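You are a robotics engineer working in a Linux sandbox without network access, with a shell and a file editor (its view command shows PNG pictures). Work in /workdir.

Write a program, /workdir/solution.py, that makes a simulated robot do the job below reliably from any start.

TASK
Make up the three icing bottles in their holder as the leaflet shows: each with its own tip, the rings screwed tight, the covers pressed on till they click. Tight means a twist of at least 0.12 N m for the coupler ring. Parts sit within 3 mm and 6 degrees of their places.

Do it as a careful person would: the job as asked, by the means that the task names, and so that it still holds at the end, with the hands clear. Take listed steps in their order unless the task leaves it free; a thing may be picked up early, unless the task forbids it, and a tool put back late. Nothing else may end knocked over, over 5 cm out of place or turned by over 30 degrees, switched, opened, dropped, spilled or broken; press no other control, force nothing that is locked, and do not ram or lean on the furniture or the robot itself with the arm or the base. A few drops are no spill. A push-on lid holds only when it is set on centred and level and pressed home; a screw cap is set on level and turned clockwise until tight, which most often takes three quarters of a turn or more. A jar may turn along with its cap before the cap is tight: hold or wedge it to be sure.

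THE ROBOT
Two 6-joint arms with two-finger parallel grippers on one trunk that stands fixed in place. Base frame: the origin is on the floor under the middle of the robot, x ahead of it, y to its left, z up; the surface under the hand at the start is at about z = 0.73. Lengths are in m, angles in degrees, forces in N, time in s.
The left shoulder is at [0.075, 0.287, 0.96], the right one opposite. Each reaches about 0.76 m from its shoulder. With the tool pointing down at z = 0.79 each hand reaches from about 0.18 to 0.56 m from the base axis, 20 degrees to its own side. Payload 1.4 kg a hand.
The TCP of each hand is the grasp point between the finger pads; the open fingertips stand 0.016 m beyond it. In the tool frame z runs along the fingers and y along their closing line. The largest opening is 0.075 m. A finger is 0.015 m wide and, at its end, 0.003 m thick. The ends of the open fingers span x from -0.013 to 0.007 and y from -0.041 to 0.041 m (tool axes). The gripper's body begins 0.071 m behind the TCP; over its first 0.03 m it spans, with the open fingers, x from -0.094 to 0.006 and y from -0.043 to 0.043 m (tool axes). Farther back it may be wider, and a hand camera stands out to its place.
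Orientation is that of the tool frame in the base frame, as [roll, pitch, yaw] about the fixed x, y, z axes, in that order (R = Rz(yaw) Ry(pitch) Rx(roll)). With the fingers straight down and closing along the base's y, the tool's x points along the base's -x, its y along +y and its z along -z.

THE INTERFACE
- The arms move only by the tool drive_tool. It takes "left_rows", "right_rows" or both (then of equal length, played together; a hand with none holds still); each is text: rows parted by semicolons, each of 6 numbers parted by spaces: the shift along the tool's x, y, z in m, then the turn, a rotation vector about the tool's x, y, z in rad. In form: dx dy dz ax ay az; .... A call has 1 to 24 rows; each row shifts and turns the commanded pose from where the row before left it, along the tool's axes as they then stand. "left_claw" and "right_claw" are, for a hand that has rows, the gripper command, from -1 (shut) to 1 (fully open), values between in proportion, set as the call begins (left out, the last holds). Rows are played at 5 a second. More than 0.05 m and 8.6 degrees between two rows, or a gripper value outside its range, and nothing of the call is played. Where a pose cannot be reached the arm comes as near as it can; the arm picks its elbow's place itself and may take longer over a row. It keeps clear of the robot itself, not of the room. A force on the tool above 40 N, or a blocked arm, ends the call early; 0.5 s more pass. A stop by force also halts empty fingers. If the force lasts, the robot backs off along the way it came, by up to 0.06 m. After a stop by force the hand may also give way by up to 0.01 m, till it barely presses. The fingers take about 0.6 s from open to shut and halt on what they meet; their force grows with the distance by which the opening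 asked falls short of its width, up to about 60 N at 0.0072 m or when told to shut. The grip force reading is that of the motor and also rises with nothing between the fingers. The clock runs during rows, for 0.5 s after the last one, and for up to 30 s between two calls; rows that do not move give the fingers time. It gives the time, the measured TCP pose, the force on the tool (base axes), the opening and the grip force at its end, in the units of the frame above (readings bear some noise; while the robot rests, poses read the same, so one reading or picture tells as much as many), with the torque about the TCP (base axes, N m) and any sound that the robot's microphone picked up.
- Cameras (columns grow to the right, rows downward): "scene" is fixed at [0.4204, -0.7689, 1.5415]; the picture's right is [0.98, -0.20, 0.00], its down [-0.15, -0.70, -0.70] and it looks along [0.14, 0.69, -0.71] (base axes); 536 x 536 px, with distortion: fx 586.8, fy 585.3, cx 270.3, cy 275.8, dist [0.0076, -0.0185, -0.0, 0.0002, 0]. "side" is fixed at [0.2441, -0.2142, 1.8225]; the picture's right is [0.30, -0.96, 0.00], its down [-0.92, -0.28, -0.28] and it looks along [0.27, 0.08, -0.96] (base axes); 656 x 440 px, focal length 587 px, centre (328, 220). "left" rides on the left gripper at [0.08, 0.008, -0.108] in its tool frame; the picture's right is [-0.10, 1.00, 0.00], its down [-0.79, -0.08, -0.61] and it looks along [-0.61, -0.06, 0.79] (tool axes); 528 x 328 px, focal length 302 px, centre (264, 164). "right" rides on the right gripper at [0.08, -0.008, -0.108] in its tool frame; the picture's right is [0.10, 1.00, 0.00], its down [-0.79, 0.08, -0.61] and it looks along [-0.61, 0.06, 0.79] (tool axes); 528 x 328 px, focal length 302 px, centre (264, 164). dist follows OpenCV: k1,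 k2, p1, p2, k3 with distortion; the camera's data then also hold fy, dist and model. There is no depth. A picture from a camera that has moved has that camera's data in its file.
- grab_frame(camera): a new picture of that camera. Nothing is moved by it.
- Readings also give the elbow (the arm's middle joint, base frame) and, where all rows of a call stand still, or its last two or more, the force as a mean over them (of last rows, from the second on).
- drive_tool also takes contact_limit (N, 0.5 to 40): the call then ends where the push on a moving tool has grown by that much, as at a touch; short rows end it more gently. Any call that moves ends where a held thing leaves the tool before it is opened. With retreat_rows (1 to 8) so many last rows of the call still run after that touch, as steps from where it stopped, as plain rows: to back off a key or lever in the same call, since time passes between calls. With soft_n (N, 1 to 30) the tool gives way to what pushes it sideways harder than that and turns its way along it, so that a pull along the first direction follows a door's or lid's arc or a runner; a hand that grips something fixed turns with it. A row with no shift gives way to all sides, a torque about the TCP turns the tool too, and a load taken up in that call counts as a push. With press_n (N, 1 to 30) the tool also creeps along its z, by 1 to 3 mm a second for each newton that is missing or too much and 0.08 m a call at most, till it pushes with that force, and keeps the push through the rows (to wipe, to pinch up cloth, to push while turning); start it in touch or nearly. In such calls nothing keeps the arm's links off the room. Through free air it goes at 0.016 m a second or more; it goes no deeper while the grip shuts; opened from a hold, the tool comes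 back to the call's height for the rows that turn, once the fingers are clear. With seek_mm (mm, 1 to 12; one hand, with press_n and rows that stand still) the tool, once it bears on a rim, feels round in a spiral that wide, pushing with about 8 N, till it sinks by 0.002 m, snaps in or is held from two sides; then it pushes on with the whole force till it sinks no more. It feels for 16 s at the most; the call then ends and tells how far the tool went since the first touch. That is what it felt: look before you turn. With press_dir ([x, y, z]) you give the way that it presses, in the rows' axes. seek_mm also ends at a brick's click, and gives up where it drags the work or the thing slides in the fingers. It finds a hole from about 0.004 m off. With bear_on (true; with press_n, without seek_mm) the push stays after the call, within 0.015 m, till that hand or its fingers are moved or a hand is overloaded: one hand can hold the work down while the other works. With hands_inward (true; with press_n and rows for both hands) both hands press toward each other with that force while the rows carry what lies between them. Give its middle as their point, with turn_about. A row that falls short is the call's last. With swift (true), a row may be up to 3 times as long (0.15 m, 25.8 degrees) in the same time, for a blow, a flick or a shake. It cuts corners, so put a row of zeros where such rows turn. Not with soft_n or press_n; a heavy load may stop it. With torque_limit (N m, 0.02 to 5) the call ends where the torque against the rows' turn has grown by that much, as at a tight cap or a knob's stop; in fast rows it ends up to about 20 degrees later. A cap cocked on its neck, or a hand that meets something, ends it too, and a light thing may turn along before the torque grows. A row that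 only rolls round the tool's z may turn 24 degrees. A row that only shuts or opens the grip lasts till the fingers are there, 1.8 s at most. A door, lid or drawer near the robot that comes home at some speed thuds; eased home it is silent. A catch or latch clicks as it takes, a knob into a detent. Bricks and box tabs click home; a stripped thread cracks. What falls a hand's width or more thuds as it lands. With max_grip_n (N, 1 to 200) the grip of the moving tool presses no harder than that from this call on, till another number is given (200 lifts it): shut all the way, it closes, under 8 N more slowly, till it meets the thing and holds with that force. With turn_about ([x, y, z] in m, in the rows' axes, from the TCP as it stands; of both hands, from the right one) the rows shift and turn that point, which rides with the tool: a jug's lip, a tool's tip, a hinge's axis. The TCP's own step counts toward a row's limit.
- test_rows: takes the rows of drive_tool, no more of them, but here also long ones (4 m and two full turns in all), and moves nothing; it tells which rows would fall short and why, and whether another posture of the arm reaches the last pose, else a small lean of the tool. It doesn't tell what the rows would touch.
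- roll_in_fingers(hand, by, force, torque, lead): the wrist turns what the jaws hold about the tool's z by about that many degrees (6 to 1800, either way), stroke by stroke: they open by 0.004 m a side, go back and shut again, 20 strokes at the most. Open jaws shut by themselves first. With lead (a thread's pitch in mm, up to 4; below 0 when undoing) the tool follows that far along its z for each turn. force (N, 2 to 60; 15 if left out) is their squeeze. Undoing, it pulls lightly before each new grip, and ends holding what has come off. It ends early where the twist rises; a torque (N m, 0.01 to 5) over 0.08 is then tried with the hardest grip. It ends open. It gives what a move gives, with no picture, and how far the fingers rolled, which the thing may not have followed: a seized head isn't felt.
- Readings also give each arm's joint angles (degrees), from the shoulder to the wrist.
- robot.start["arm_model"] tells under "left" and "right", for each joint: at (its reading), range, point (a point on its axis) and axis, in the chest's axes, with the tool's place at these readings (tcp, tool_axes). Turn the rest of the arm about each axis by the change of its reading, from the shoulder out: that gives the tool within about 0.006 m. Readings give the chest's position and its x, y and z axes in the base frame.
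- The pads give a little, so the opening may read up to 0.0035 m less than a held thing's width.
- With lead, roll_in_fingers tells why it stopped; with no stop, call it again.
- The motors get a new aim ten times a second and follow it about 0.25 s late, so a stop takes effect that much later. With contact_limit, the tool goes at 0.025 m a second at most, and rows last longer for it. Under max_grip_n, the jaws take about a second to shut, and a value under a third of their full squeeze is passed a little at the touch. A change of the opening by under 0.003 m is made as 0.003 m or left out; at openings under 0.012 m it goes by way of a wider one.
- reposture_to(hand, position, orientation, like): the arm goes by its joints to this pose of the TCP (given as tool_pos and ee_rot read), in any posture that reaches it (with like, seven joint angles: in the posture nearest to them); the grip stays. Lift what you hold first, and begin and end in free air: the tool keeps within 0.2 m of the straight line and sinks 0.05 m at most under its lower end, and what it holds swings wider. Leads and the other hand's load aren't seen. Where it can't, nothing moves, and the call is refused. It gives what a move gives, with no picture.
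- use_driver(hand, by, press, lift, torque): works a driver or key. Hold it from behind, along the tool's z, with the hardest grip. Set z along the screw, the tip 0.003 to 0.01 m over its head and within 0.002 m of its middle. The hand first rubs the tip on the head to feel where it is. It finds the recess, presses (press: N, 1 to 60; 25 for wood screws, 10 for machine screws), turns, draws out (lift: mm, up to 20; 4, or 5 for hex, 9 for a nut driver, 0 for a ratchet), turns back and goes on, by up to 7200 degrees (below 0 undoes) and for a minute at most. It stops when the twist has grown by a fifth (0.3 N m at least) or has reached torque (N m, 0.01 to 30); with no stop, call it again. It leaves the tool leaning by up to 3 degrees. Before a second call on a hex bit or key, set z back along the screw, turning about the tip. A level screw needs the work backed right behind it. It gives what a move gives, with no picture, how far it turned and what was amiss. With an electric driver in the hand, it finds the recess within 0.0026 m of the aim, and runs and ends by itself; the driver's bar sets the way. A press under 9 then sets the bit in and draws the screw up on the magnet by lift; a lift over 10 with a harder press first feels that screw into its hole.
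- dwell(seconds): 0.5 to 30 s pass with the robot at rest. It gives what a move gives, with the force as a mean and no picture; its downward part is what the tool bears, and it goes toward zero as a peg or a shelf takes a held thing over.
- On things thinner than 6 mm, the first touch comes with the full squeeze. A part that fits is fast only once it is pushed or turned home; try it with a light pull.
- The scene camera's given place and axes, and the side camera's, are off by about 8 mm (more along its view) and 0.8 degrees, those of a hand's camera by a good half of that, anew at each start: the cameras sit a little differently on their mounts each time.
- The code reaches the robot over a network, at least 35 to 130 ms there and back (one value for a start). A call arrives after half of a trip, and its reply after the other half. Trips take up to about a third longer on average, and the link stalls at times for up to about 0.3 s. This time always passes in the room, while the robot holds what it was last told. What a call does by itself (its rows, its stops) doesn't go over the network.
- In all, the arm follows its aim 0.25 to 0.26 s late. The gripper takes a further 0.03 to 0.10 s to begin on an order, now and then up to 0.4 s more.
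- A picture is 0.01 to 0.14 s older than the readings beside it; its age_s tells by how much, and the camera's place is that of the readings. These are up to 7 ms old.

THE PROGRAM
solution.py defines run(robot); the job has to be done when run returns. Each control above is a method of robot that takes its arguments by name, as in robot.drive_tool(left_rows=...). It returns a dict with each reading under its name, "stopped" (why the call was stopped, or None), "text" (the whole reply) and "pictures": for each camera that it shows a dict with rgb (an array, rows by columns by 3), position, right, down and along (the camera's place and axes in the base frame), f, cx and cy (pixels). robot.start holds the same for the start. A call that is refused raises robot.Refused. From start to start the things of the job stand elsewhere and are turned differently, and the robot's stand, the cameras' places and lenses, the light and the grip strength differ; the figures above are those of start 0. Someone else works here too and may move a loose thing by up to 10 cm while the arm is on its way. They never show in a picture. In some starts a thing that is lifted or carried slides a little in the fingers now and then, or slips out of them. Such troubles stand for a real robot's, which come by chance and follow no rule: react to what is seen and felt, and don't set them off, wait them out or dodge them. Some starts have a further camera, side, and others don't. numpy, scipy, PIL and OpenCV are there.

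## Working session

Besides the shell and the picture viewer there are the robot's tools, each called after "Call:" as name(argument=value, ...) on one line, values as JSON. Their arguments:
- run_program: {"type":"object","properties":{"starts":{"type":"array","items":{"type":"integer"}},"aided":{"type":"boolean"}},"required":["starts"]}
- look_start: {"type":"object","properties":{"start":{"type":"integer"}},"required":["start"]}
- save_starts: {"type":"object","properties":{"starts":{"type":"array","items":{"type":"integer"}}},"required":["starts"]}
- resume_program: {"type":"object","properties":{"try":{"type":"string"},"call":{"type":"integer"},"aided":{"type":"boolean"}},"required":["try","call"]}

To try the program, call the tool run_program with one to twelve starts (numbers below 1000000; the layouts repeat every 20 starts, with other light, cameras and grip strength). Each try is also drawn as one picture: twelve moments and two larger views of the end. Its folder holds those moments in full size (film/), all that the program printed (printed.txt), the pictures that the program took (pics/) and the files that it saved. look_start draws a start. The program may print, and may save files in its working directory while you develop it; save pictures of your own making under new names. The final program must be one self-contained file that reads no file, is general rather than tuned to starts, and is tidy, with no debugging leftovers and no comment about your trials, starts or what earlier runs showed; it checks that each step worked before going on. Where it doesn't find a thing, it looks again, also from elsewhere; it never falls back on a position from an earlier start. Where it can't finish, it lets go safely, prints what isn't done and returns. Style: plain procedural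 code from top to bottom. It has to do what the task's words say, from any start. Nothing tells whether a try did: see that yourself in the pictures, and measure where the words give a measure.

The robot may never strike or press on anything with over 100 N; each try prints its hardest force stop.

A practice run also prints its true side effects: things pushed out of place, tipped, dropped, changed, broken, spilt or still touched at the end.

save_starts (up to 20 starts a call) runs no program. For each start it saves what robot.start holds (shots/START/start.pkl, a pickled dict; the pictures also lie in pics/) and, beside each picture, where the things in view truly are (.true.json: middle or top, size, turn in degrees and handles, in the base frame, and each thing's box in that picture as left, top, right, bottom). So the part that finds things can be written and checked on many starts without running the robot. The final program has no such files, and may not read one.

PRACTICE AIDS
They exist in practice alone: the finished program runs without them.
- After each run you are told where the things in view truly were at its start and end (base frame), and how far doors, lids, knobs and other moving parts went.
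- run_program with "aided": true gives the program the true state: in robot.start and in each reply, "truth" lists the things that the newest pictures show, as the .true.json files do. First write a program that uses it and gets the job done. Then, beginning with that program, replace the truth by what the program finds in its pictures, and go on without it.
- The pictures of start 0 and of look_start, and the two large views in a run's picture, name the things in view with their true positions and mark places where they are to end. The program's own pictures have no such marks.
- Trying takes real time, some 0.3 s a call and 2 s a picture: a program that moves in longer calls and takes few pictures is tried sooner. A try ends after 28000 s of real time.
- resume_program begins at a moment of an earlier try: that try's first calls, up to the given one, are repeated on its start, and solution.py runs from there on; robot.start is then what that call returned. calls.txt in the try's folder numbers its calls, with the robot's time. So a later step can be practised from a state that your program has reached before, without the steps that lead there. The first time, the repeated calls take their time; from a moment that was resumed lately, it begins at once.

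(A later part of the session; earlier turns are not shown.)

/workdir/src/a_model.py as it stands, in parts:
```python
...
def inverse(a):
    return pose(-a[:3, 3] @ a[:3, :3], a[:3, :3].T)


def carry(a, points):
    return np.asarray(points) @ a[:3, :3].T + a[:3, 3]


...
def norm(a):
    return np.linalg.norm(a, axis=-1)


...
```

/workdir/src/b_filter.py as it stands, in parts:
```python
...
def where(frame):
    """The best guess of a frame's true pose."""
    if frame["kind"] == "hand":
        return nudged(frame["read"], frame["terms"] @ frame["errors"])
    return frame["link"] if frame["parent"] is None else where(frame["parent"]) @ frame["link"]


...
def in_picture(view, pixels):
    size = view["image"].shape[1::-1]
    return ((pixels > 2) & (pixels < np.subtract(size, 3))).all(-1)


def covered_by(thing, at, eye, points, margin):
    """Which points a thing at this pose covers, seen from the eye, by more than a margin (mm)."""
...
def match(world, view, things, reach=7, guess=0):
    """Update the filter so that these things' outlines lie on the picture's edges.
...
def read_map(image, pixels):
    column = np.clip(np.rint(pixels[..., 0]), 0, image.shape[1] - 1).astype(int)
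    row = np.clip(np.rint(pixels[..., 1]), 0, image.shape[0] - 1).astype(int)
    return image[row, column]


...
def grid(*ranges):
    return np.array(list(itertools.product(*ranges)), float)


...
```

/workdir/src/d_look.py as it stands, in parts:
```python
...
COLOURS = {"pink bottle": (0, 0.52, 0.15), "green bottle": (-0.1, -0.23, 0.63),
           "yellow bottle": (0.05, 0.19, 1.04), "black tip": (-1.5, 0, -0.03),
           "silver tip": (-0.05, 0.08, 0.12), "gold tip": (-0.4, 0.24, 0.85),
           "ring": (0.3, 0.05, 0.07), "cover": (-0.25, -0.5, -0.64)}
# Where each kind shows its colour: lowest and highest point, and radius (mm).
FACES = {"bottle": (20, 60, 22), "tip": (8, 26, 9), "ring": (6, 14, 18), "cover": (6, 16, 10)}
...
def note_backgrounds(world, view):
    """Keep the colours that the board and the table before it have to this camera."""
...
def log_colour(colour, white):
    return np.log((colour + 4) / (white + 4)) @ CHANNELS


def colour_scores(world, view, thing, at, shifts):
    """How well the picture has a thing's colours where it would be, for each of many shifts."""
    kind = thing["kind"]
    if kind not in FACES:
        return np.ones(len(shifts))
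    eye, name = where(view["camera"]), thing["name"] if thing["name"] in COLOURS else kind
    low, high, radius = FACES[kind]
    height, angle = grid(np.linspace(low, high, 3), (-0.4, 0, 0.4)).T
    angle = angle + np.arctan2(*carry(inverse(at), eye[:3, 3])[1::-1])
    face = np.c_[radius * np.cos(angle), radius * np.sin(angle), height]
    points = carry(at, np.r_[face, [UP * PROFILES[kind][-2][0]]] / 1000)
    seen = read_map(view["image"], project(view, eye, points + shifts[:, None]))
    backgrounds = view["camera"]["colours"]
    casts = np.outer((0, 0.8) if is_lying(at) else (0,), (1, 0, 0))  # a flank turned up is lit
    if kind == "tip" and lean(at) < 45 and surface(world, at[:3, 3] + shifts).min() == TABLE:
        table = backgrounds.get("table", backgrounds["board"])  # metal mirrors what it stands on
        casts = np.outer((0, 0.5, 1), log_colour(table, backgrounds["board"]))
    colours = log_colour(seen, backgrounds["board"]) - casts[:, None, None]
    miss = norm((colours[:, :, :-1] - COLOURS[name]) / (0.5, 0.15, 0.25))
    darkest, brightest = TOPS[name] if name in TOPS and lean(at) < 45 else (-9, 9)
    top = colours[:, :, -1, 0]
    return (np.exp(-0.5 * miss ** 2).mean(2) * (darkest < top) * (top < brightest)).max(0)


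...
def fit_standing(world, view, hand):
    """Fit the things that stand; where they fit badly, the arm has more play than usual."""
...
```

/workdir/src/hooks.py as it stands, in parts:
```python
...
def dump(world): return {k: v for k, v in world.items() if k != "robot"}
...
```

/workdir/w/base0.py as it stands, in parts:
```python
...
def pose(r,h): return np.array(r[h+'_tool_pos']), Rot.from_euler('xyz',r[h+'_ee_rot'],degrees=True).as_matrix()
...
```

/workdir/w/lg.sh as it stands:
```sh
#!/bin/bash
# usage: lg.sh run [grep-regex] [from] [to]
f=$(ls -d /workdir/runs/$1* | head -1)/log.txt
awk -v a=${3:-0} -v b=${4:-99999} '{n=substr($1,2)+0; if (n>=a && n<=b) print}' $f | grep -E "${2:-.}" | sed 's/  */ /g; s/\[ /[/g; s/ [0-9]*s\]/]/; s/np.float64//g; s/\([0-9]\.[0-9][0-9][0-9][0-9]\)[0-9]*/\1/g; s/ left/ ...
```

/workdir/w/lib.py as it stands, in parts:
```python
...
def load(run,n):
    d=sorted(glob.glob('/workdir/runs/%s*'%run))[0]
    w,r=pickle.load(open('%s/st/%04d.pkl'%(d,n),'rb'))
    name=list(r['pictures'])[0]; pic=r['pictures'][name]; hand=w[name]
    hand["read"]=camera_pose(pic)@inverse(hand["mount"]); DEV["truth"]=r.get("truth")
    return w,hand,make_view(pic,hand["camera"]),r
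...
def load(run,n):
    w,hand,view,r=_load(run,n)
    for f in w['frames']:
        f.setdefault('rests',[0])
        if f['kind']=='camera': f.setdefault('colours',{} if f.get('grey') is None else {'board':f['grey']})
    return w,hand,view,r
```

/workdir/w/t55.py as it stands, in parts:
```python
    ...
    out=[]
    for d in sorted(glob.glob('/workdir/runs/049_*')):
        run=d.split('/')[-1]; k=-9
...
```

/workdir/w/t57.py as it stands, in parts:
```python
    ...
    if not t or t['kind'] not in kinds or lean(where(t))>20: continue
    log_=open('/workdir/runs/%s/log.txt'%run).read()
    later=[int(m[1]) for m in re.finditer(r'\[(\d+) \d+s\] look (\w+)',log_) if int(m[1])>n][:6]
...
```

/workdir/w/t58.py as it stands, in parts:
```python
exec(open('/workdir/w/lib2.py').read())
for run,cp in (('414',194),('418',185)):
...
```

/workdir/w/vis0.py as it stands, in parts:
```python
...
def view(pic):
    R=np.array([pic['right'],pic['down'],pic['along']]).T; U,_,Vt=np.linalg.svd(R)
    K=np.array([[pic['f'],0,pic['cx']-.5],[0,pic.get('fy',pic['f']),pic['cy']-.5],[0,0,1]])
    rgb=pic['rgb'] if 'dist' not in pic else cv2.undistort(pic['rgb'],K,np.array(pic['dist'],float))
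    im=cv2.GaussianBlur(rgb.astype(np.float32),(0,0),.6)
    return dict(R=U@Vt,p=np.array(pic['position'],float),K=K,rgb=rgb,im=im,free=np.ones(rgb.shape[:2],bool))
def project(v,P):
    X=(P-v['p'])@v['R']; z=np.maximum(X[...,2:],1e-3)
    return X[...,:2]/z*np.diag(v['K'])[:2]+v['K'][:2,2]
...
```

```bash
cd /workdir && for s in 503 419 422 321 414 415 416 417 418 420 421 423; do echo "== $s"; W=200 w/lg.sh 049_start$s "TROUBLE|FAULT|left the tool|thud|search \(" | grep -v "no hand can" ; done
```

```text
== 503
[188] REPLY drive_tool stopped in row 9 (right hand): the held thing L the tool; the commanded pose is now the measured one ['stopped in row 9 (right hand): the held thing left the tool; the commanded
[188] TROUBLE the black tip slipped out
[194] search (4) bt est [528.7 -119.6 746.7] lean 104.0 true-est [0.3 0.6 0.3] yaw 21.0 tilt 103
[235] search (4) bt est [327.1 -156.8 738.7] lean 104.0 true-est [0.9 -0.2 0.3] yaw -146.0 tilt 103
[284] search (4) bt est [328.7 -149.7 750.7] lean 0.0 true-est [0.3 -0.3 0.3] yaw 111.0 tilt 0
[932] REPLY drive_tool stopped in row 21 (right hand): the held thing L the tool; the commanded pose is now the measured one ['heard: thud', 'stopped in row 21 (right hand): the held thing left the to
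[932] TROUBLE the cover 2 slipped out
[936] search (4) c2 est [537.4 -106.2 747.7] lean 0.0 true-est [-0.4 -0.8 0.3] yaw -126.0 tilt 0
== 419
[86] REPLY drive_tool stopped in row 5 (left hand): the held thing L the tool; the commanded pose is now the measured one ['stopped in row 5 (left hand): the held thing left the tool; the commanded po
[86] TROUBLE the green bottle slipped out
[92] search (4) gb est [547.1 233. 793.4] lean 0.0 true-est [-0.1 -1. -0.4] yaw -96.0 tilt 0
[546] FAULT drop cover 1
[552] TROUBLE the cover 1 slipped out
[558] search (4) c1 est [510.9 -285.6 747.9] lean 0.0 true-est [0.1 0.6 0.1] yaw 172.0 tilt 0
[613] FAULT drop cover 3
[619] TROUBLE the cover 3 slipped out
[625] search (4) c3 est [427.1 -190.5 747.9] lean 0.0 true-est [-0.1 0.5 0.1] yaw -142.0 tilt 0
== 422
[141] REPLY drive_tool stopped in row 7 (left hand): the held thing L the tool; the commanded pose is now the measured one ['stopped in row 7 (left hand): the held thing left the tool; the commanded p
[141] TROUBLE the pink bottle slipped out
[147] search (4) pb est [597.5 270.9 793.5] lean 0.0 true-est [0.5 -0.9 -0.5] yaw -126.0 tilt 0
[321] TROUBLE the silver tip does not go onto its seat
[348] search (4) st est [317.5 130.1 750.9] lean 0.0 true-est [0.5 -0.1 0.1] yaw -145.0 tilt 0
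[562] FAULT drop ring 1
[568] TROUBLE the ring 1 slipped out
[575] search (5) r1 est [442.8 -225. 745.8] lean 0.0 true-est [0.2 -0. 0.2] yaw 178.0 tilt 0
[590] REPLY drive_tool stopped in row 10 (left hand): the held thing L the tool; the commanded pose is now the measured one ['stopped in row 10 (left hand): the held thing left the tool; the commanded
[590] TROUBLE the ring 1 slipped out
[597] search (5) r1 est [416.3 -175.8 746.1] lean 180.0 true-est [0.7 0.8 -0.1] yaw -124.0 tilt 180
[638] search (4) r1 est [314.4 -142.3 748.6] lean 90.0 true-est [0.6 0.3 -0.6] yaw 180.0 tilt 90
[679] search (4) r1 est [317.2 154.8 737.9] lean 0.0 true-est [-0.2 -0.8 0.1] yaw 107.0 tilt 0
[779] FAULT drop cover 1
[785] TROUBLE the cover 1 slipped out
[791] search (4) c1 est [615.1 -272.2 747.9] lean 90.0 true-est [0.9 -0.8 0.1] yaw -51.0 tilt 91
[842] search (4) c1 est [319.6 -143.7 739.9] lean 90.0 true-est [0.4 -0.3 0.1] yaw 2.0 tilt 91
[883] search (4) c1 est [320. 151.9 739.9] lean 0.0 true-est [0. -0.9 0.1] yaw -70.0 tilt 0
[941] FAULT drop cover 3
[947] TROUBLE the cover 3 slipped out
[953] search (4) c3 est [581.7 -275.6 747.9] lean 90.0 true-est [-3.7 6.6 0.1] yaw 36.0 tilt 180
[958] TROUBLE the cover 3 is not where it was
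[1000] search (4) c3 est [317.8 -153.6 739.9] lean 90.0 true-est [0.2 -3.4 0.1] yaw 3.0 tilt 91
[1069] search (33) c3 est [318.5 150.7 739.9] lean 90.0 true-est [-0.5 0.3 0.1] yaw 70.0 tilt 180
[1111] search (4) c3 est [325. -150. 739.9] lean 90.0 true-est [0. -4. 0.1] yaw 4.0 tilt 91
[1144] TROUBLE the cover 3 does not come to stand
== 321
== 414
[180] FAULT drop black tip
[186] TROUBLE the black tip slipped out
[192] search (4) bt est [538.7 -198.4 746.8] lean 104.0 true-est [0.3 -1.6 0.2] yaw -178.0 tilt 103
== 415
[37] FAULT drop yellow bottle
[43] TROUBLE the yellow bottle slipped out
[49] search (4) yb est [497.6 328.1 793.5] lean 0.0 true-est [1.4 -0.1 -0.5] yaw -63.0 tilt 0
[302] FAULT drop gold tip
[308] TROUBLE the gold tip slipped out
[314] search (4) gt est [613. -93.5 746.7] lean 104.0 true-est [1. 0.5 0.3] yaw 5.0 tilt 103
[355] search (4) gt est [329.6 -131.2 738.7] lean 104.0 true-est [0.4 0.2 0.3] yaw 40.0 tilt 103
[394] search (4) gt est [326.9 161.3 750.9] lean 0.0 true-est [0.1 -0.3 0.1] yaw -68.0 tilt 0
[442] FAULT drop ring 3
[448] TROUBLE the ring 3 slipped out
[454] search (4) r3 est [598.2 -237.6 745.8] lean 0.0 true-est [-0.2 0.6 0.2] yaw 170.0 tilt 0
[555] FAULT untip ring 1
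[605] TROUBLE the gold tip does not sit R
[644] search (16) gt est [315.1 177.5 750.8] lean 0.0 true-est [-0.1 -0.5 0.2] yaw -74.0 tilt 0
== 416
[224] FAULT drop silver tip
[230] TROUBLE the silver tip slipped out
[239] search (7) st est [469. -140.9 758.9] lean 0.0 true-est [0. -0.1 0.1] yaw -82.0 tilt 0
[244] TROUBLE the silver tip is not where it was
[307] FAULT drop gold tip
[313] TROUBLE the gold tip slipped out
[319] search (4) gt est [597.4 -164.6 758.8] lean 0.0 true-est [0.6 -0.4 0.2] yaw -108.0 tilt 0
[363] FAULT untip ring 3
[420] TROUBLE the black tip does not sit R
[453] search (4) bt est [527.2 -148.2 758.8] lean 0.0 true-est [-0.2 -0.8 0.2] yaw -91.0 tilt 0
[506] search (5) r3 est [327.4 -141.1 737.9] lean 0.0 true-est [0.6 0.1 0.1] yaw -92.0 tilt 0
[575] FAULT drop ring 2
[581] TROUBLE the ring 2 slipped out
[587] search (4) r2 est [517.2 -206.5 745.7] lean 0.0 true-est [0.8 0.5 0.3] yaw -175.0 tilt 0
[708] FAULT drop cover 2
[709] REPLY drive_tool stopped in row 6 (right hand): the held thing L the tool; the commanded pose is now the measured one ['stopped in row 6 (right hand): the held thing left the tool; the commanded
[709] TROUBLE the cover 2 slipped out
[715] search (4) c2 est [592.7 -285.7 747.7] lean 0.0 true-est [0.3 -0.3 0.3] yaw 146.0 tilt 0
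[814] FAULT drop cover 3
[820] TROUBLE the cover 3 slipped out
[826] search (4) c3 est [429.8 -210.9 747.9] lean 90.0 true-est [0.2 -0.1 0.1] yaw -149.0 tilt 91
[863] search (4) c3 est [327.9 -141.6 739.9] lean 0.0 true-est [0.1 -0.4 0.1] yaw 15.0 tilt 0
== 417
[127] FAULT drop pink bottle
[133] TROUBLE the pink bottle slipped out
== 418
[171] FAULT drop black tip
[177] TROUBLE the black tip slipped out
[183] search (4) bt est [557.1 -112.1 746.8] lean 104.0 true-est [0.9 0.1 0.2] yaw -134.0 tilt 103
== 420
[292] TROUBLE the silver tip does not go onto its seat
[313] search (4) st est [310.9 132.3 751. ] lean 0.0 true-est [0.1 -0.3 0. ] yaw -119.0 tilt 0
[399] FAULT drop ring 2
[405] TROUBLE the ring 2 slipped out
[412] search (5) r2 est [627.4 -224.8 745.8] lean 0.0 true-est [-0.4 0.8 0.2] yaw 179.0 tilt 0
[476] FAULT drop ring 3
[482] TROUBLE the ring 3 slipped out
[488] search (4) r3 est [466.1 -185.2 746.1] lean 180.0 true-est [-0.1 -0.8 -0.1] yaw -24.0 tilt 180
[527] search (3) r3 est [314.1 -175.5 738.2] lean 180.0 true-est [-0.1 0.5 -0.2] yaw -35.0 tilt 180
[569] TROUBLE the R hand does not get to its place
[606] TROUBLE no free way for the R hand
[609] TROUBLE no free way for the R hand
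[612] TROUBLE no free way for the R hand
[615] TROUBLE no free way for the R hand
[618] TROUBLE no free way for the R hand
[621] TROUBLE no free way for the R hand
[624] TROUBLE no free way for the R hand
[627] TROUBLE no free way for the R hand
[630] TROUBLE no free way for the R hand
[633] TROUBLE no free way for the R hand
== 421
[549] FAULT drop cover 2
[555] TROUBLE the cover 2 slipped out
[561] search (4) c2 est [504.8 -284.4 747.6] lean 180.0 true-est [0.2 -0.6 0.4] yaw 41.0 tilt 180
[599] search (4) c2 est [324.6 -142.8 740. ] lean 90.0 true-est [0.4 -4.2 0. ] yaw -180.0 tilt 91
== 423
[97] FAULT drop green bottle
[103] TROUBLE the green bottle slipped out
[109] search (4) gb est [488.2 255.6 759.8] lean 90.0 true-est [0.8 -0.6 0.2] yaw -90.0 tilt 90
[151] search (4) gb est [328. 151.3 785.5] lean 0.0 true-est [0. -1.3 -0.5] yaw -180.0 tilt 0
[393] FAULT drop ring 3
[399] TROUBLE the ring 3 slipped out
[405] search (4) r3 est [543.4 -159.1 745.9] lean 0.0 true-est [-0.4 0.1 0.1] yaw -115.0 tilt 180
[543] TROUBLE the ring 3 does not go onto its seat
[577] search (4) r3 est [329.5 -147.8 738.2] lean 180.0 true-est [0.5 -0.2 -0.2] yaw -55.0 tilt 180
[614] search (4) r3 est [334.9 -144.8 748.7] lean 90.0 true-est [0.1 -0.2 -0.7] yaw 176.0 tilt 90
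[655] search (4) r3 est [329.1 152. 737.9] lean 0.0 true-est [-0.1 -1. 0.1] yaw 107.0 tilt 0
[754] FAULT untip ring 1
[812] TROUBLE the gold tip does not sit R
[847] search (12) gt est [598.3 -149.2 758.9] lean 0.0 true-est [1.7 -0.8 0.1] yaw -99.0 tilt 0
[893] search (5) r1 est [329.8 137.2 737.9] lean 0.0 true-est [0.2 -1.2 0.1] yaw 140.0 tilt 0
[966] FAULT drop cover 2
[972] TROUBLE the cover 2 slipped out
[978] search (4) c2 est [661.2 -244.9 740. ] lean 90.0 true-est [4.8 0.9 0. ] yaw 106.0 tilt 91
[1018] search (6) c2 est [445.9 -286. 748. ] lean 0.0 true-est [1.1 1. 0. ] yaw 180.0 tilt 0
[1094] TROUBLE the cover 3 is not where it was
[1126] search (30) c3 est [333.9 -145.2 740. ] lean 90.0 true-est [-1.9 -5.8 -0. ] yaw 159.0 tilt 180
[1131] TROUBLE the cover 3 is not where it was
[1138] TROUBLE the cover 3 is not where it was
[1185] search (4) c3 est [332.6 -155.2 740. ] lean 90.0 true-est [0.4 0.2 -0. ] yaw -176.0 tilt 91
[1227] search (4) c3 est [335.5 -153. 739.9] lean 0.0 true-est [0.5 -0. 0.1] yaw 118.0 tilt 0
```

```bash
cd /workdir && W=220 w/lg.sh 049_start421 "find|search|plan_|TROUBLE|set_jaws|lower" 560 | head -70; tail -5 runs/049_start421/printed.txt; ls runs/049_start421
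```

```text
[561] look search L [0.4 1.1 -0.5] [-0. 0.1 0.2] bo:84 r3:69 c2:87 yb:27 0.8s
[561] find (0) cover 2 beat 0.87 -> {} c2 est [504.8 -284.4 747.6] lean 180.0 true-est [0.2 -0.6 0.4] yaw 41.0 tilt 180
[561] search (4) c2 est [504.8 -284.4 747.6] lean 180.0 true-est [0.2 -0.6 0.4] yaw 41.0 tilt 180
[563] plan_carry (0) cover 2 None
[563] plan_rescue (0) cover 2 at [501.8 -288.9 757.8] yaw -0.0 lean 180.0: R hold 1 [493.2 -284. 754.8] yaw -30.0 lean 130.0
[572] set_jaws (1) R at [493.5 -284.9 754.7] yaw -30.2 lean 129.8 lag [0.2 0.4 -2. ] [0.4 0.3 0.2] F [0.8, 0.2, -0.2] w 19.2 g 6.4
[573] set_jaws (1) R at [493.5 -285.1 754.7] yaw -30.2 lean 129.8 lag [0.2 0.6 -2. ] [0.4 0.3 0.2] F [0.0, 0.3, 0.5] w 19.2 g 15.4
[577] plan_set_down (0) [320. -150. 749.9] yaw 90.0 lean 145.0 load [320.1 -145.2 741. ] yaw 92.1 lean 93.9
[591] lower (11) bearing 16.9 R at [320.2 -150.6 754.1] yaw 90.1 lean 144.2 miss [-0.2 0.6 -5.3] [0.8 -0.4 -0.1] lag [-0.3 1.4 -17. ] [1.7 -0.5 -0.3] F [-1.0, 1.3, 7.6] w 19.2 g 15.0
[597] find (0) cover 2 beat 0.00 -> 0.85 c2 est [321.5 -146. 740. ] lean 90.0 true-est [3.5 -1. 0. ] yaw -180.0 tilt 91
[599] find (0) cover 2 beat 0.59 -> 0.96 c2 est [324.6 -142.8 740. ] lean 90.0 true-est [0.4 -4.2 0. ] yaw -180.0 tilt 91
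[599] look search L [0.1 0.2 0. ] [-0. -0.1 0.2] ho:68 bo:83 r3:55 c2:96 c3:92 yb:74 bt:88 2.1s
[599] find (0) cover 2 beat 0.96 -> {} c2 est [324.6 -142.8 740. ] lean 90.0 true-est [0.4 -4.2 0. ] yaw -180.0 tilt 91
[599] search (4) c2 est [324.6 -142.8 740. ] lean 90.0 true-est [0.4 -4.2 0. ] yaw -180.0 tilt 91
[601] plan_carry (0) cover 2 None
[601] plan_rescue (0) cover 2 at [321.8 -156.7 740.1] yaw 89.8 lean 90.0: L hold 1 [321.9 -137.5 747.9] yaw -90.2 lean 135.0
[611] set_jaws (1) L at [322.5 -138.5 748.2] yaw -90.1 lean 134.4 lag [0.1 -1. -1.8] [0.1 0.3 0.2] F [0.1, 1.1, 1.2] w 19.6 g 4.5
[612] set_jaws (1) L at [322. -138.8 748.3] yaw -90.1 lean 134.5 lag [0.6 -0.7 -1.9] [-0. 0.3 0.2] F [0.1, 1.4, -0.4] w 19.2 g 14.1
[616] plan_set_down (0) [320. 150. 750.] yaw -90.0 lean 145.0 load [319.9 155.5 731.5] yaw 90.2 lean 8.6
[630] lower (11) bearing 17.0 L at [319.7 150.5 754.6] yaw -90.4 lean 144.1 miss [0.3 -0.5 -5.8] [-0.9 0.1 0.4] lag [-0.4 -2.5 -17.4] [-2.4 -0.1 1.3] F [-0.7, -1.0, 7.2] w 19.2 g 14.1
[661] find (0) cover 2 beat 0.00 -> 0.94 c2 est [319.2 161.8 740. ] lean 90.0 true-est [0.8 0.2 -0. ] yaw 162.0 tilt 180
[663] find (0) cover 2 beat 0.54 -> {} c2 est [319.8 160.8 740. ] lean 90.0 true-est [0.2 1.2 -0. ] yaw 162.0 tilt 180
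[663] look search L [1. 0.5 0.2] [0.4 -0.6 0.2] ho:73 bo:79 r1:76 r2:81 r3:82 c1:95 c2:39 c3:91 yb:68 bt:82 gb:83 st:64 pb:84 1.9s
[663] find (0) cover 2 beat 0.39 -> {} c2 est [319.8 160.8 740. ] lean 90.0 true-est [0.2 1.2 -0. ] yaw 162.0 tilt 180
Stopped: not found: cover 2
Not done: cover 2 onto the pink bottle
calls.txt
cp_0026.pkl
cp_0074.pkl
cp_0121.pkl
cp_0166.pkl
cp_0211.pkl
cp_0253.pkl
cp_0304.pkl
cp_0352.pkl
cp_0403.pkl
cp_0453.pkl
cp_0495.pkl
cp_0535.pkl
cp_0557.pkl
film
film.png
log.txt
ov
pics
printed.txt
solution.py
st
```

```bash
cd /workdir && cat >> w/lib2.py <<'EOF'
def crop_at(w,view,point,k=6,half=25):
    eye=where(view['camera']); c=project(view,eye,np.array(point,float))
    if not in_picture(view,c): return np.zeros((2*half*k,2*half*k,3),np.uint8)
    x0,y0=int(c[0]-half),int(c[1]-half)
    M=np.float32([[k,0,-k*x0+(k-1)/2],[0,k,-k*y0+(k-1)/2]])
    return np.ascontiguousarray(cv2.warpAffine(view['image'].clip(0,255).astype(np.uint8),M,(2*half*k,2*half*k),flags=cv2.INTER_CUBIC)[::-1,::-1,::-1])
def sheet(ims,cols):
    while len(ims)%cols: ims.append(ims[0]*0)
    cv2.imwrite('/workdir/w/m.png',np.vstack([np.hstack(ims[i:i+cols]) for i in range(0,len(ims),cols)]))
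def to_est(w,p): return carry(where(w['holder'])@inverse(pose((.532,.035,.738))),np.array(p,float))
EOF
cat > w/t59.py <<'EOF'
exec(open('/workdir/w/lib2.py').read())
import re
# all search pictures in which a cover or ring is not upright in truth
kind=sys.argv[1]; out=[]; ims=[]
for d in sorted(glob.glob('/workdir/runs/049_*')):
    run=d.split('/')[-1]
    for m in re.finditer(r'\[(\d+) \d+s\] look (look_for_missing|search|take)',open(d+'/log.txt').read()):
        n=int(m[1]); w,hand,view,r=load(run,n)
        if hand['held'] or not w['holder']['known']: continue
        for t in r.get('truth') or []:
            if kind in t['name'] and (t['tilt']>20 or t['centre'][2]<.742):
                p=to_est(w,t['centre']); eye=where(view['camera'])
                if in_picture(view,project(view,eye,p)) and not any(covered_by(h,where(h),eye,p[None],0)[0] for h in (w['left'],w['right'],w['holder'])):
                    out.append((run,n,m[2],t)); im=crop_at(w,view,p,k=3,half=26)
                    cv2.putText(im,'%s %d %s t%d'%(run[-3:],n,m[2][0],t['tilt']),(2,12),0,.42,(0,255,255),1); ims.append(im)
pickle.dump(out,open('/workdir/w/fallen_%s.pkl'%kind,'wb')); print(len(out)); sheet(ims[:120],12)
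EOF
python3 w/t59.py cover
```

```text
88
```

View /workdir/w/m.png

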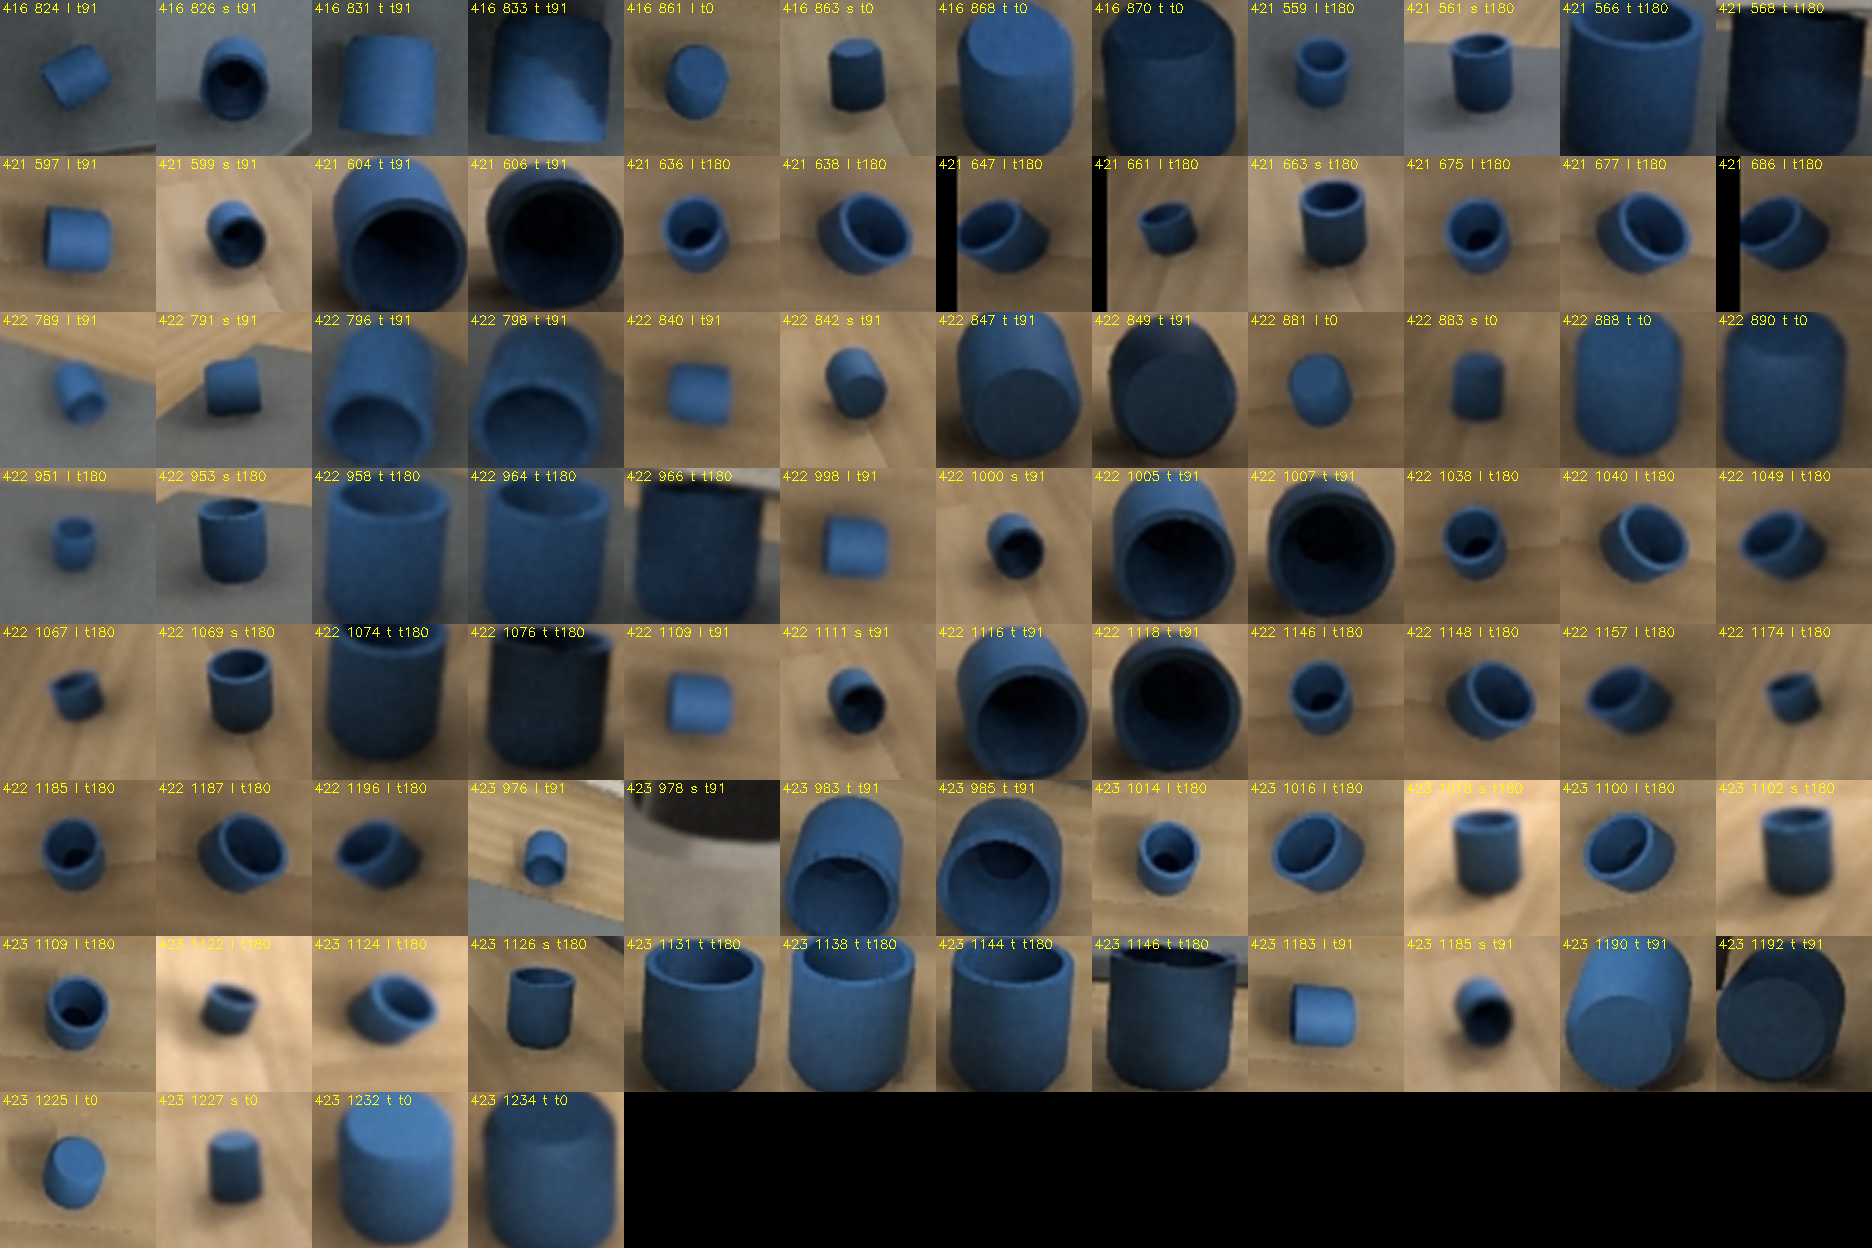

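```bash
cd /workdir && cat >> w/lib2.py <<'EOF'
def nearest_thing(w,kind,p):
    ts=[t for t in w['frames'] if t['kind']==kind]
    lost=[t for t in ts if not t['known']]
    near=min(ts,key=lambda t:norm(where(t)[:2,3]-p[:2]))
    return near if norm(where(near)[:2,3]-p[:2])<0.03 or not lost else lost[0]
EOF
cat > w/t60.py <<'EOF'
exec(open('/workdir/w/lib2.py').read())
kind=sys.argv[1]
for run,n,tag,t in pickle.load(open('/workdir/w/fallen_%s.pkl'%kind,'rb')):
    if tag=='take': continue
    w,hand,view,r=load(run,n); p=to_est(w,t['centre']); th=nearest_thing(w,kind,p); th['known']=False
    fit_standing(w,view,hand); note_backgrounds(w,view); p=to_est(w,t['centre']); eye=where(view['camera'])
    if t['tilt'] not in (0,180): continue
    h={'cover':.0099,'ring':.0081}[kind]
    at=pose(p)@pose(turn=(0,np.radians(t['tilt']),0))@pose((0,0,-h))
    low, high, radius = FACES[kind]
    height, angle = grid(np.linspace(low, high, 3), (-0.4, 0, 0.4)).T
    angle = angle + np.arctan2(*carry(inverse(at), eye[:3, 3])[1::-1])
    pts=carry(at,np.c_[radius*np.cos(angle),radius*np.sin(angle),height]/1000)
    c=log_colour(read_map(view['image'],project(view,eye,pts)),view['camera']['colours']['board'])
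    print(run[-3:],n,t['tilt'],'wood' if p[2]<.743 else 'board','col %.2f'%colour_scores(w,view,th,at,np.zeros((1,3)))[0],np.round(np.median(c,0)*100), np.round(100*log_colour(view['camera']['colours'].get('table',view['camera']['colours']['board']),view['camera']['colours']['board'])))
EOF
python3 w/t60.py cover
```

```text
416 861 0 wood col 0.91 [-36. -49. -61.] [31. 20. 38.]
416 863 0 wood col 0.23 [-98. -41. -50.] [17. 17. 34.]
421 559 180 board col 0.55 [-64. -48. -62.] [ 4. 21. 41.]
421 561 180 board col 0.26 [-109.  -48.  -59.] [25. 19. 34.]
421 636 180 wood col 0.32 [-50. -29. -43.] [22. 20. 39.]
421 638 180 wood col 0.10 [-59. -24. -34.] [29. 20. 37.]
421 647 180 wood col 0.15 [-81. -27. -38.] [30. 19. 38.]
421 661 180 wood col 0.27 [-72. -37. -42.] [26. 20. 38.]
421 663 180 wood col 0.05 [-112.  -26.  -34.] [22. 18. 33.]
421 675 180 wood col 0.29 [-49. -27. -42.] [22. 20. 38.]
421 677 180 wood col 0.09 [-60. -24. -33.] [29. 20. 37.]
421 686 180 wood col 0.14 [-80. -29. -38.] [30. 19. 38.]
422 881 0 wood col 0.68 [-61. -47. -61.] [16. 19. 38.]
422 883 0 wood col 0.54 [-71. -43. -56.] [21. 19. 37.]
422 951 180 board col 0.60 [-60. -50. -63.] [ 2. 21. 41.]
422 953 180 board col 0.41 [-95. -48. -62.] [19. 18. 36.]
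422 1038 180 wood col 0.15 [-73. -19. -32.] [16. 19. 39.]
422 1040 180 wood col 0.10 [-73. -22. -32.] [21. 19. 37.]
422 1049 180 wood col 0.14 [-87. -27. -40.] [22. 20. 38.]
422 1067 180 wood col 0.17 [-68. -30. -45.] [25. 19. 37.]
422 1069 180 wood col 0.07 [-108.  -27.  -36.] [16. 17. 35.]
422 1146 180 wood col 0.17 [-65. -19. -35.] [16. 19. 38.]
422 1148 180 wood col 0.10 [-70. -20. -34.] [22. 19. 38.]
422 1157 180 wood col 0.16 [-80. -29. -41.] [22. 20. 39.]
422 1174 180 wood col 0.24 [-76. -35. -45.] [25. 19. 38.]
422 1185 180 wood col 0.12 [-67. -20. -35.] [16. 19. 38.]
422 1187 180 wood col 0.08 [-74. -12. -22.] [21. 19. 38.]
422 1196 180 wood col 0.15 [-85. -30. -39.] [22. 20. 39.]
423 1014 180 wood col 0.15 [-42. -21. -34.] [32. 19. 37.]
423 1016 180 wood col 0.32 [-32. -34. -45.] [35. 19. 39.]
423 1018 180 wood col 0.08 [-100.  -28.  -32.] [21. 17. 33.]
423 1100 180 wood col 0.30 [-40. -34. -45.] [33. 18. 39.]
423 1102 180 wood col 0.05 [-107.  -25.  -30.] [19. 18. 34.]
423 1109 180 wood col 0.18 [-48. -21. -34.] [32. 19. 38.]
423 1122 180 wood col 0.03 [-98. -25. -28.] [29. 15. 28.]
423 1124 180 wood col 0.10 [-70. -29. -35.] [14. 18. 37.]
423 1126 180 wood col 0.49 [-59. -39. -50.] [14. 19. 36.]
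423 1225 0 wood col 0.90 [-18. -48. -59.] [32. 19. 37.]
423 1227 0 wood col 0.21 [-98. -39. -48.] [19. 16. 31.]
```

```bash
cd /workdir && python3 - <<'EOF'
p='/workdir/src/d_look.py'; s=open(p).read()
s=s.replace('"cover": (-0.25, -0.5, -0.64)}','"cover": (-0.45, -0.42, -0.54)}')
s=s.replace('''    miss = norm((colours[:, :, :-1] - COLOURS[name]) / (0.5, 0.15, 0.25))
''','''    leeway = 1.6 if kind == "cover" else 1  # nothing else is blue
    miss = norm((colours[:, :, :-1] - COLOURS[name]) / (0.5, 0.15, 0.25)) / leeway
''')
open(p,'w').write(s)
EOF
python3 w/t60.py cover | awk '{printf "%s ", $6} END {print ""}'
cat > w/t61.py <<'EOF'
exec(open('/workdir/w/lib2.py').read())
import re
pairs=[]
for d in sorted(glob.glob('/workdir/runs/049_*')):
    run=d.split('/')[-1]; last=None; name=None
    for l in open(d+'/log.txt'):
        m=re.match(r'\[(\d+) \d+s\] look (\w+)',l)
        f=re.match(r'\[(\d+) \d+s\] find \(0\) (.*) beat 0.00 -> 0',l)
        if f: name=f[2]
        if m and m[2]=='look_for_missing': last=int(m[1])
        if m and m[2]=='search': pairs.append((run,last,int(m[1]),name))
pickle.dump(pairs,open('/workdir/w/pairs.pkl','wb')); print(len(pairs)); print([(p[0][-3:],)+p[1:] for p in pairs])
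EOF
python3 w/t61.py
```

```text
0.91 0.77 0.81 0.68 0.62 0.47 0.46 0.62 0.44 0.69 0.47 0.49 0.91 0.93 0.83 0.77 0.48 0.47 0.48 0.54 0.48 0.53 0.43 0.54 0.62 0.49 0.39 0.51 0.50 0.61 0.51 0.62 0.47 0.57 0.35 0.47 0.94 0.92 0.77 
59
[('414', 190, 192, 'black tip'), ('415', 47, 49, 'yellow bottle'), ('415', 312, 314, 'gold tip'), ('415', 353, 355, 'gold tip'), ('415', 392, 394, 'gold tip'), ('415', 452, 454, 'ring 3'), ('415', 642, 644, 'gold tip'), ('416', 237, 239, 'silver tip'), ('416', 317, 319, 'gold tip'), ('416', 451, 453, 'black tip'), ('416', 504, 506, 'ring 3'), ('416', 585, 587, 'ring 2'), ('416', 713, 715, 'cover 2'), ('416', 824, 826, 'cover 3'), ('416', 861, 863, 'cover 3'), ('418', 181, 183, 'black tip'), ('419', 90, 92, 'green bottle'), ('419', 556, 558, 'cover 1'), ('419', 623, 625, 'cover 3'), ('420', 311, 313, 'silver tip'), ('420', 409, 412, 'ring 2'), ('420', 486, 488, 'ring 3'), ('420', 526, 527, 'ring 3'), ('421', 559, 561, 'cover 2'), ('421', 597, 599, 'cover 2'), ('421', 661, 663, 'cover 2'), ('422', 145, 147, 'pink bottle'), ('422', 346, 348, 'silver tip'), ('422', 573, 575, 'ring 1'), ('422', 595, 597, 'ring 1'), ('422', 636, 638, 'ring 1'), ('422', 677, 679, 'ring 1'), ('422', 789, 791, 'cover 1'), ('422', 840, 842, 'cover 1'), ('422', 881, 883, 'cover 1'), ('422', 951, 953, 'cover 3'), ('422', 998, 1000, 'cover 3'), ('422', 1054, 1057, 'cover 3'), ('422', 1067, 1069, 'cover 3'), ('422', 1109, 1111, 'cover 3'), ('422', 1162, 1164, 'cover 3'), ('423', 107, 109, 'green bottle'), ('423', 149, 151, 'green bottle'), ('423', 403, 405, 'ring 3'), ('423', 575, 577, 'ring 3'), ('423', 612, 614, 'ring 3'), ('423', 653, 655, 'ring 3'), ('423', 846, 847, 'gold tip'), ('423', 891, 893, 'ring 1'), ('423', 976, 978, 'cover 2'), ('423', 1016, 1018, 'cover 2'),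 ('423', 1100, 1102, 'cover 3'), ('423', 1124, 1126, 'cover 3'), ('423', 1183, 1185, 'cover 3'), ('423', 1225, 1227, 'cover 3'), ('503', 192, 194, 'black tip'), ('503', 233, 235, 'black tip'), ('503', 282, 284, 'black tip'), ('503', 934, 936, 'cover 2')]
```

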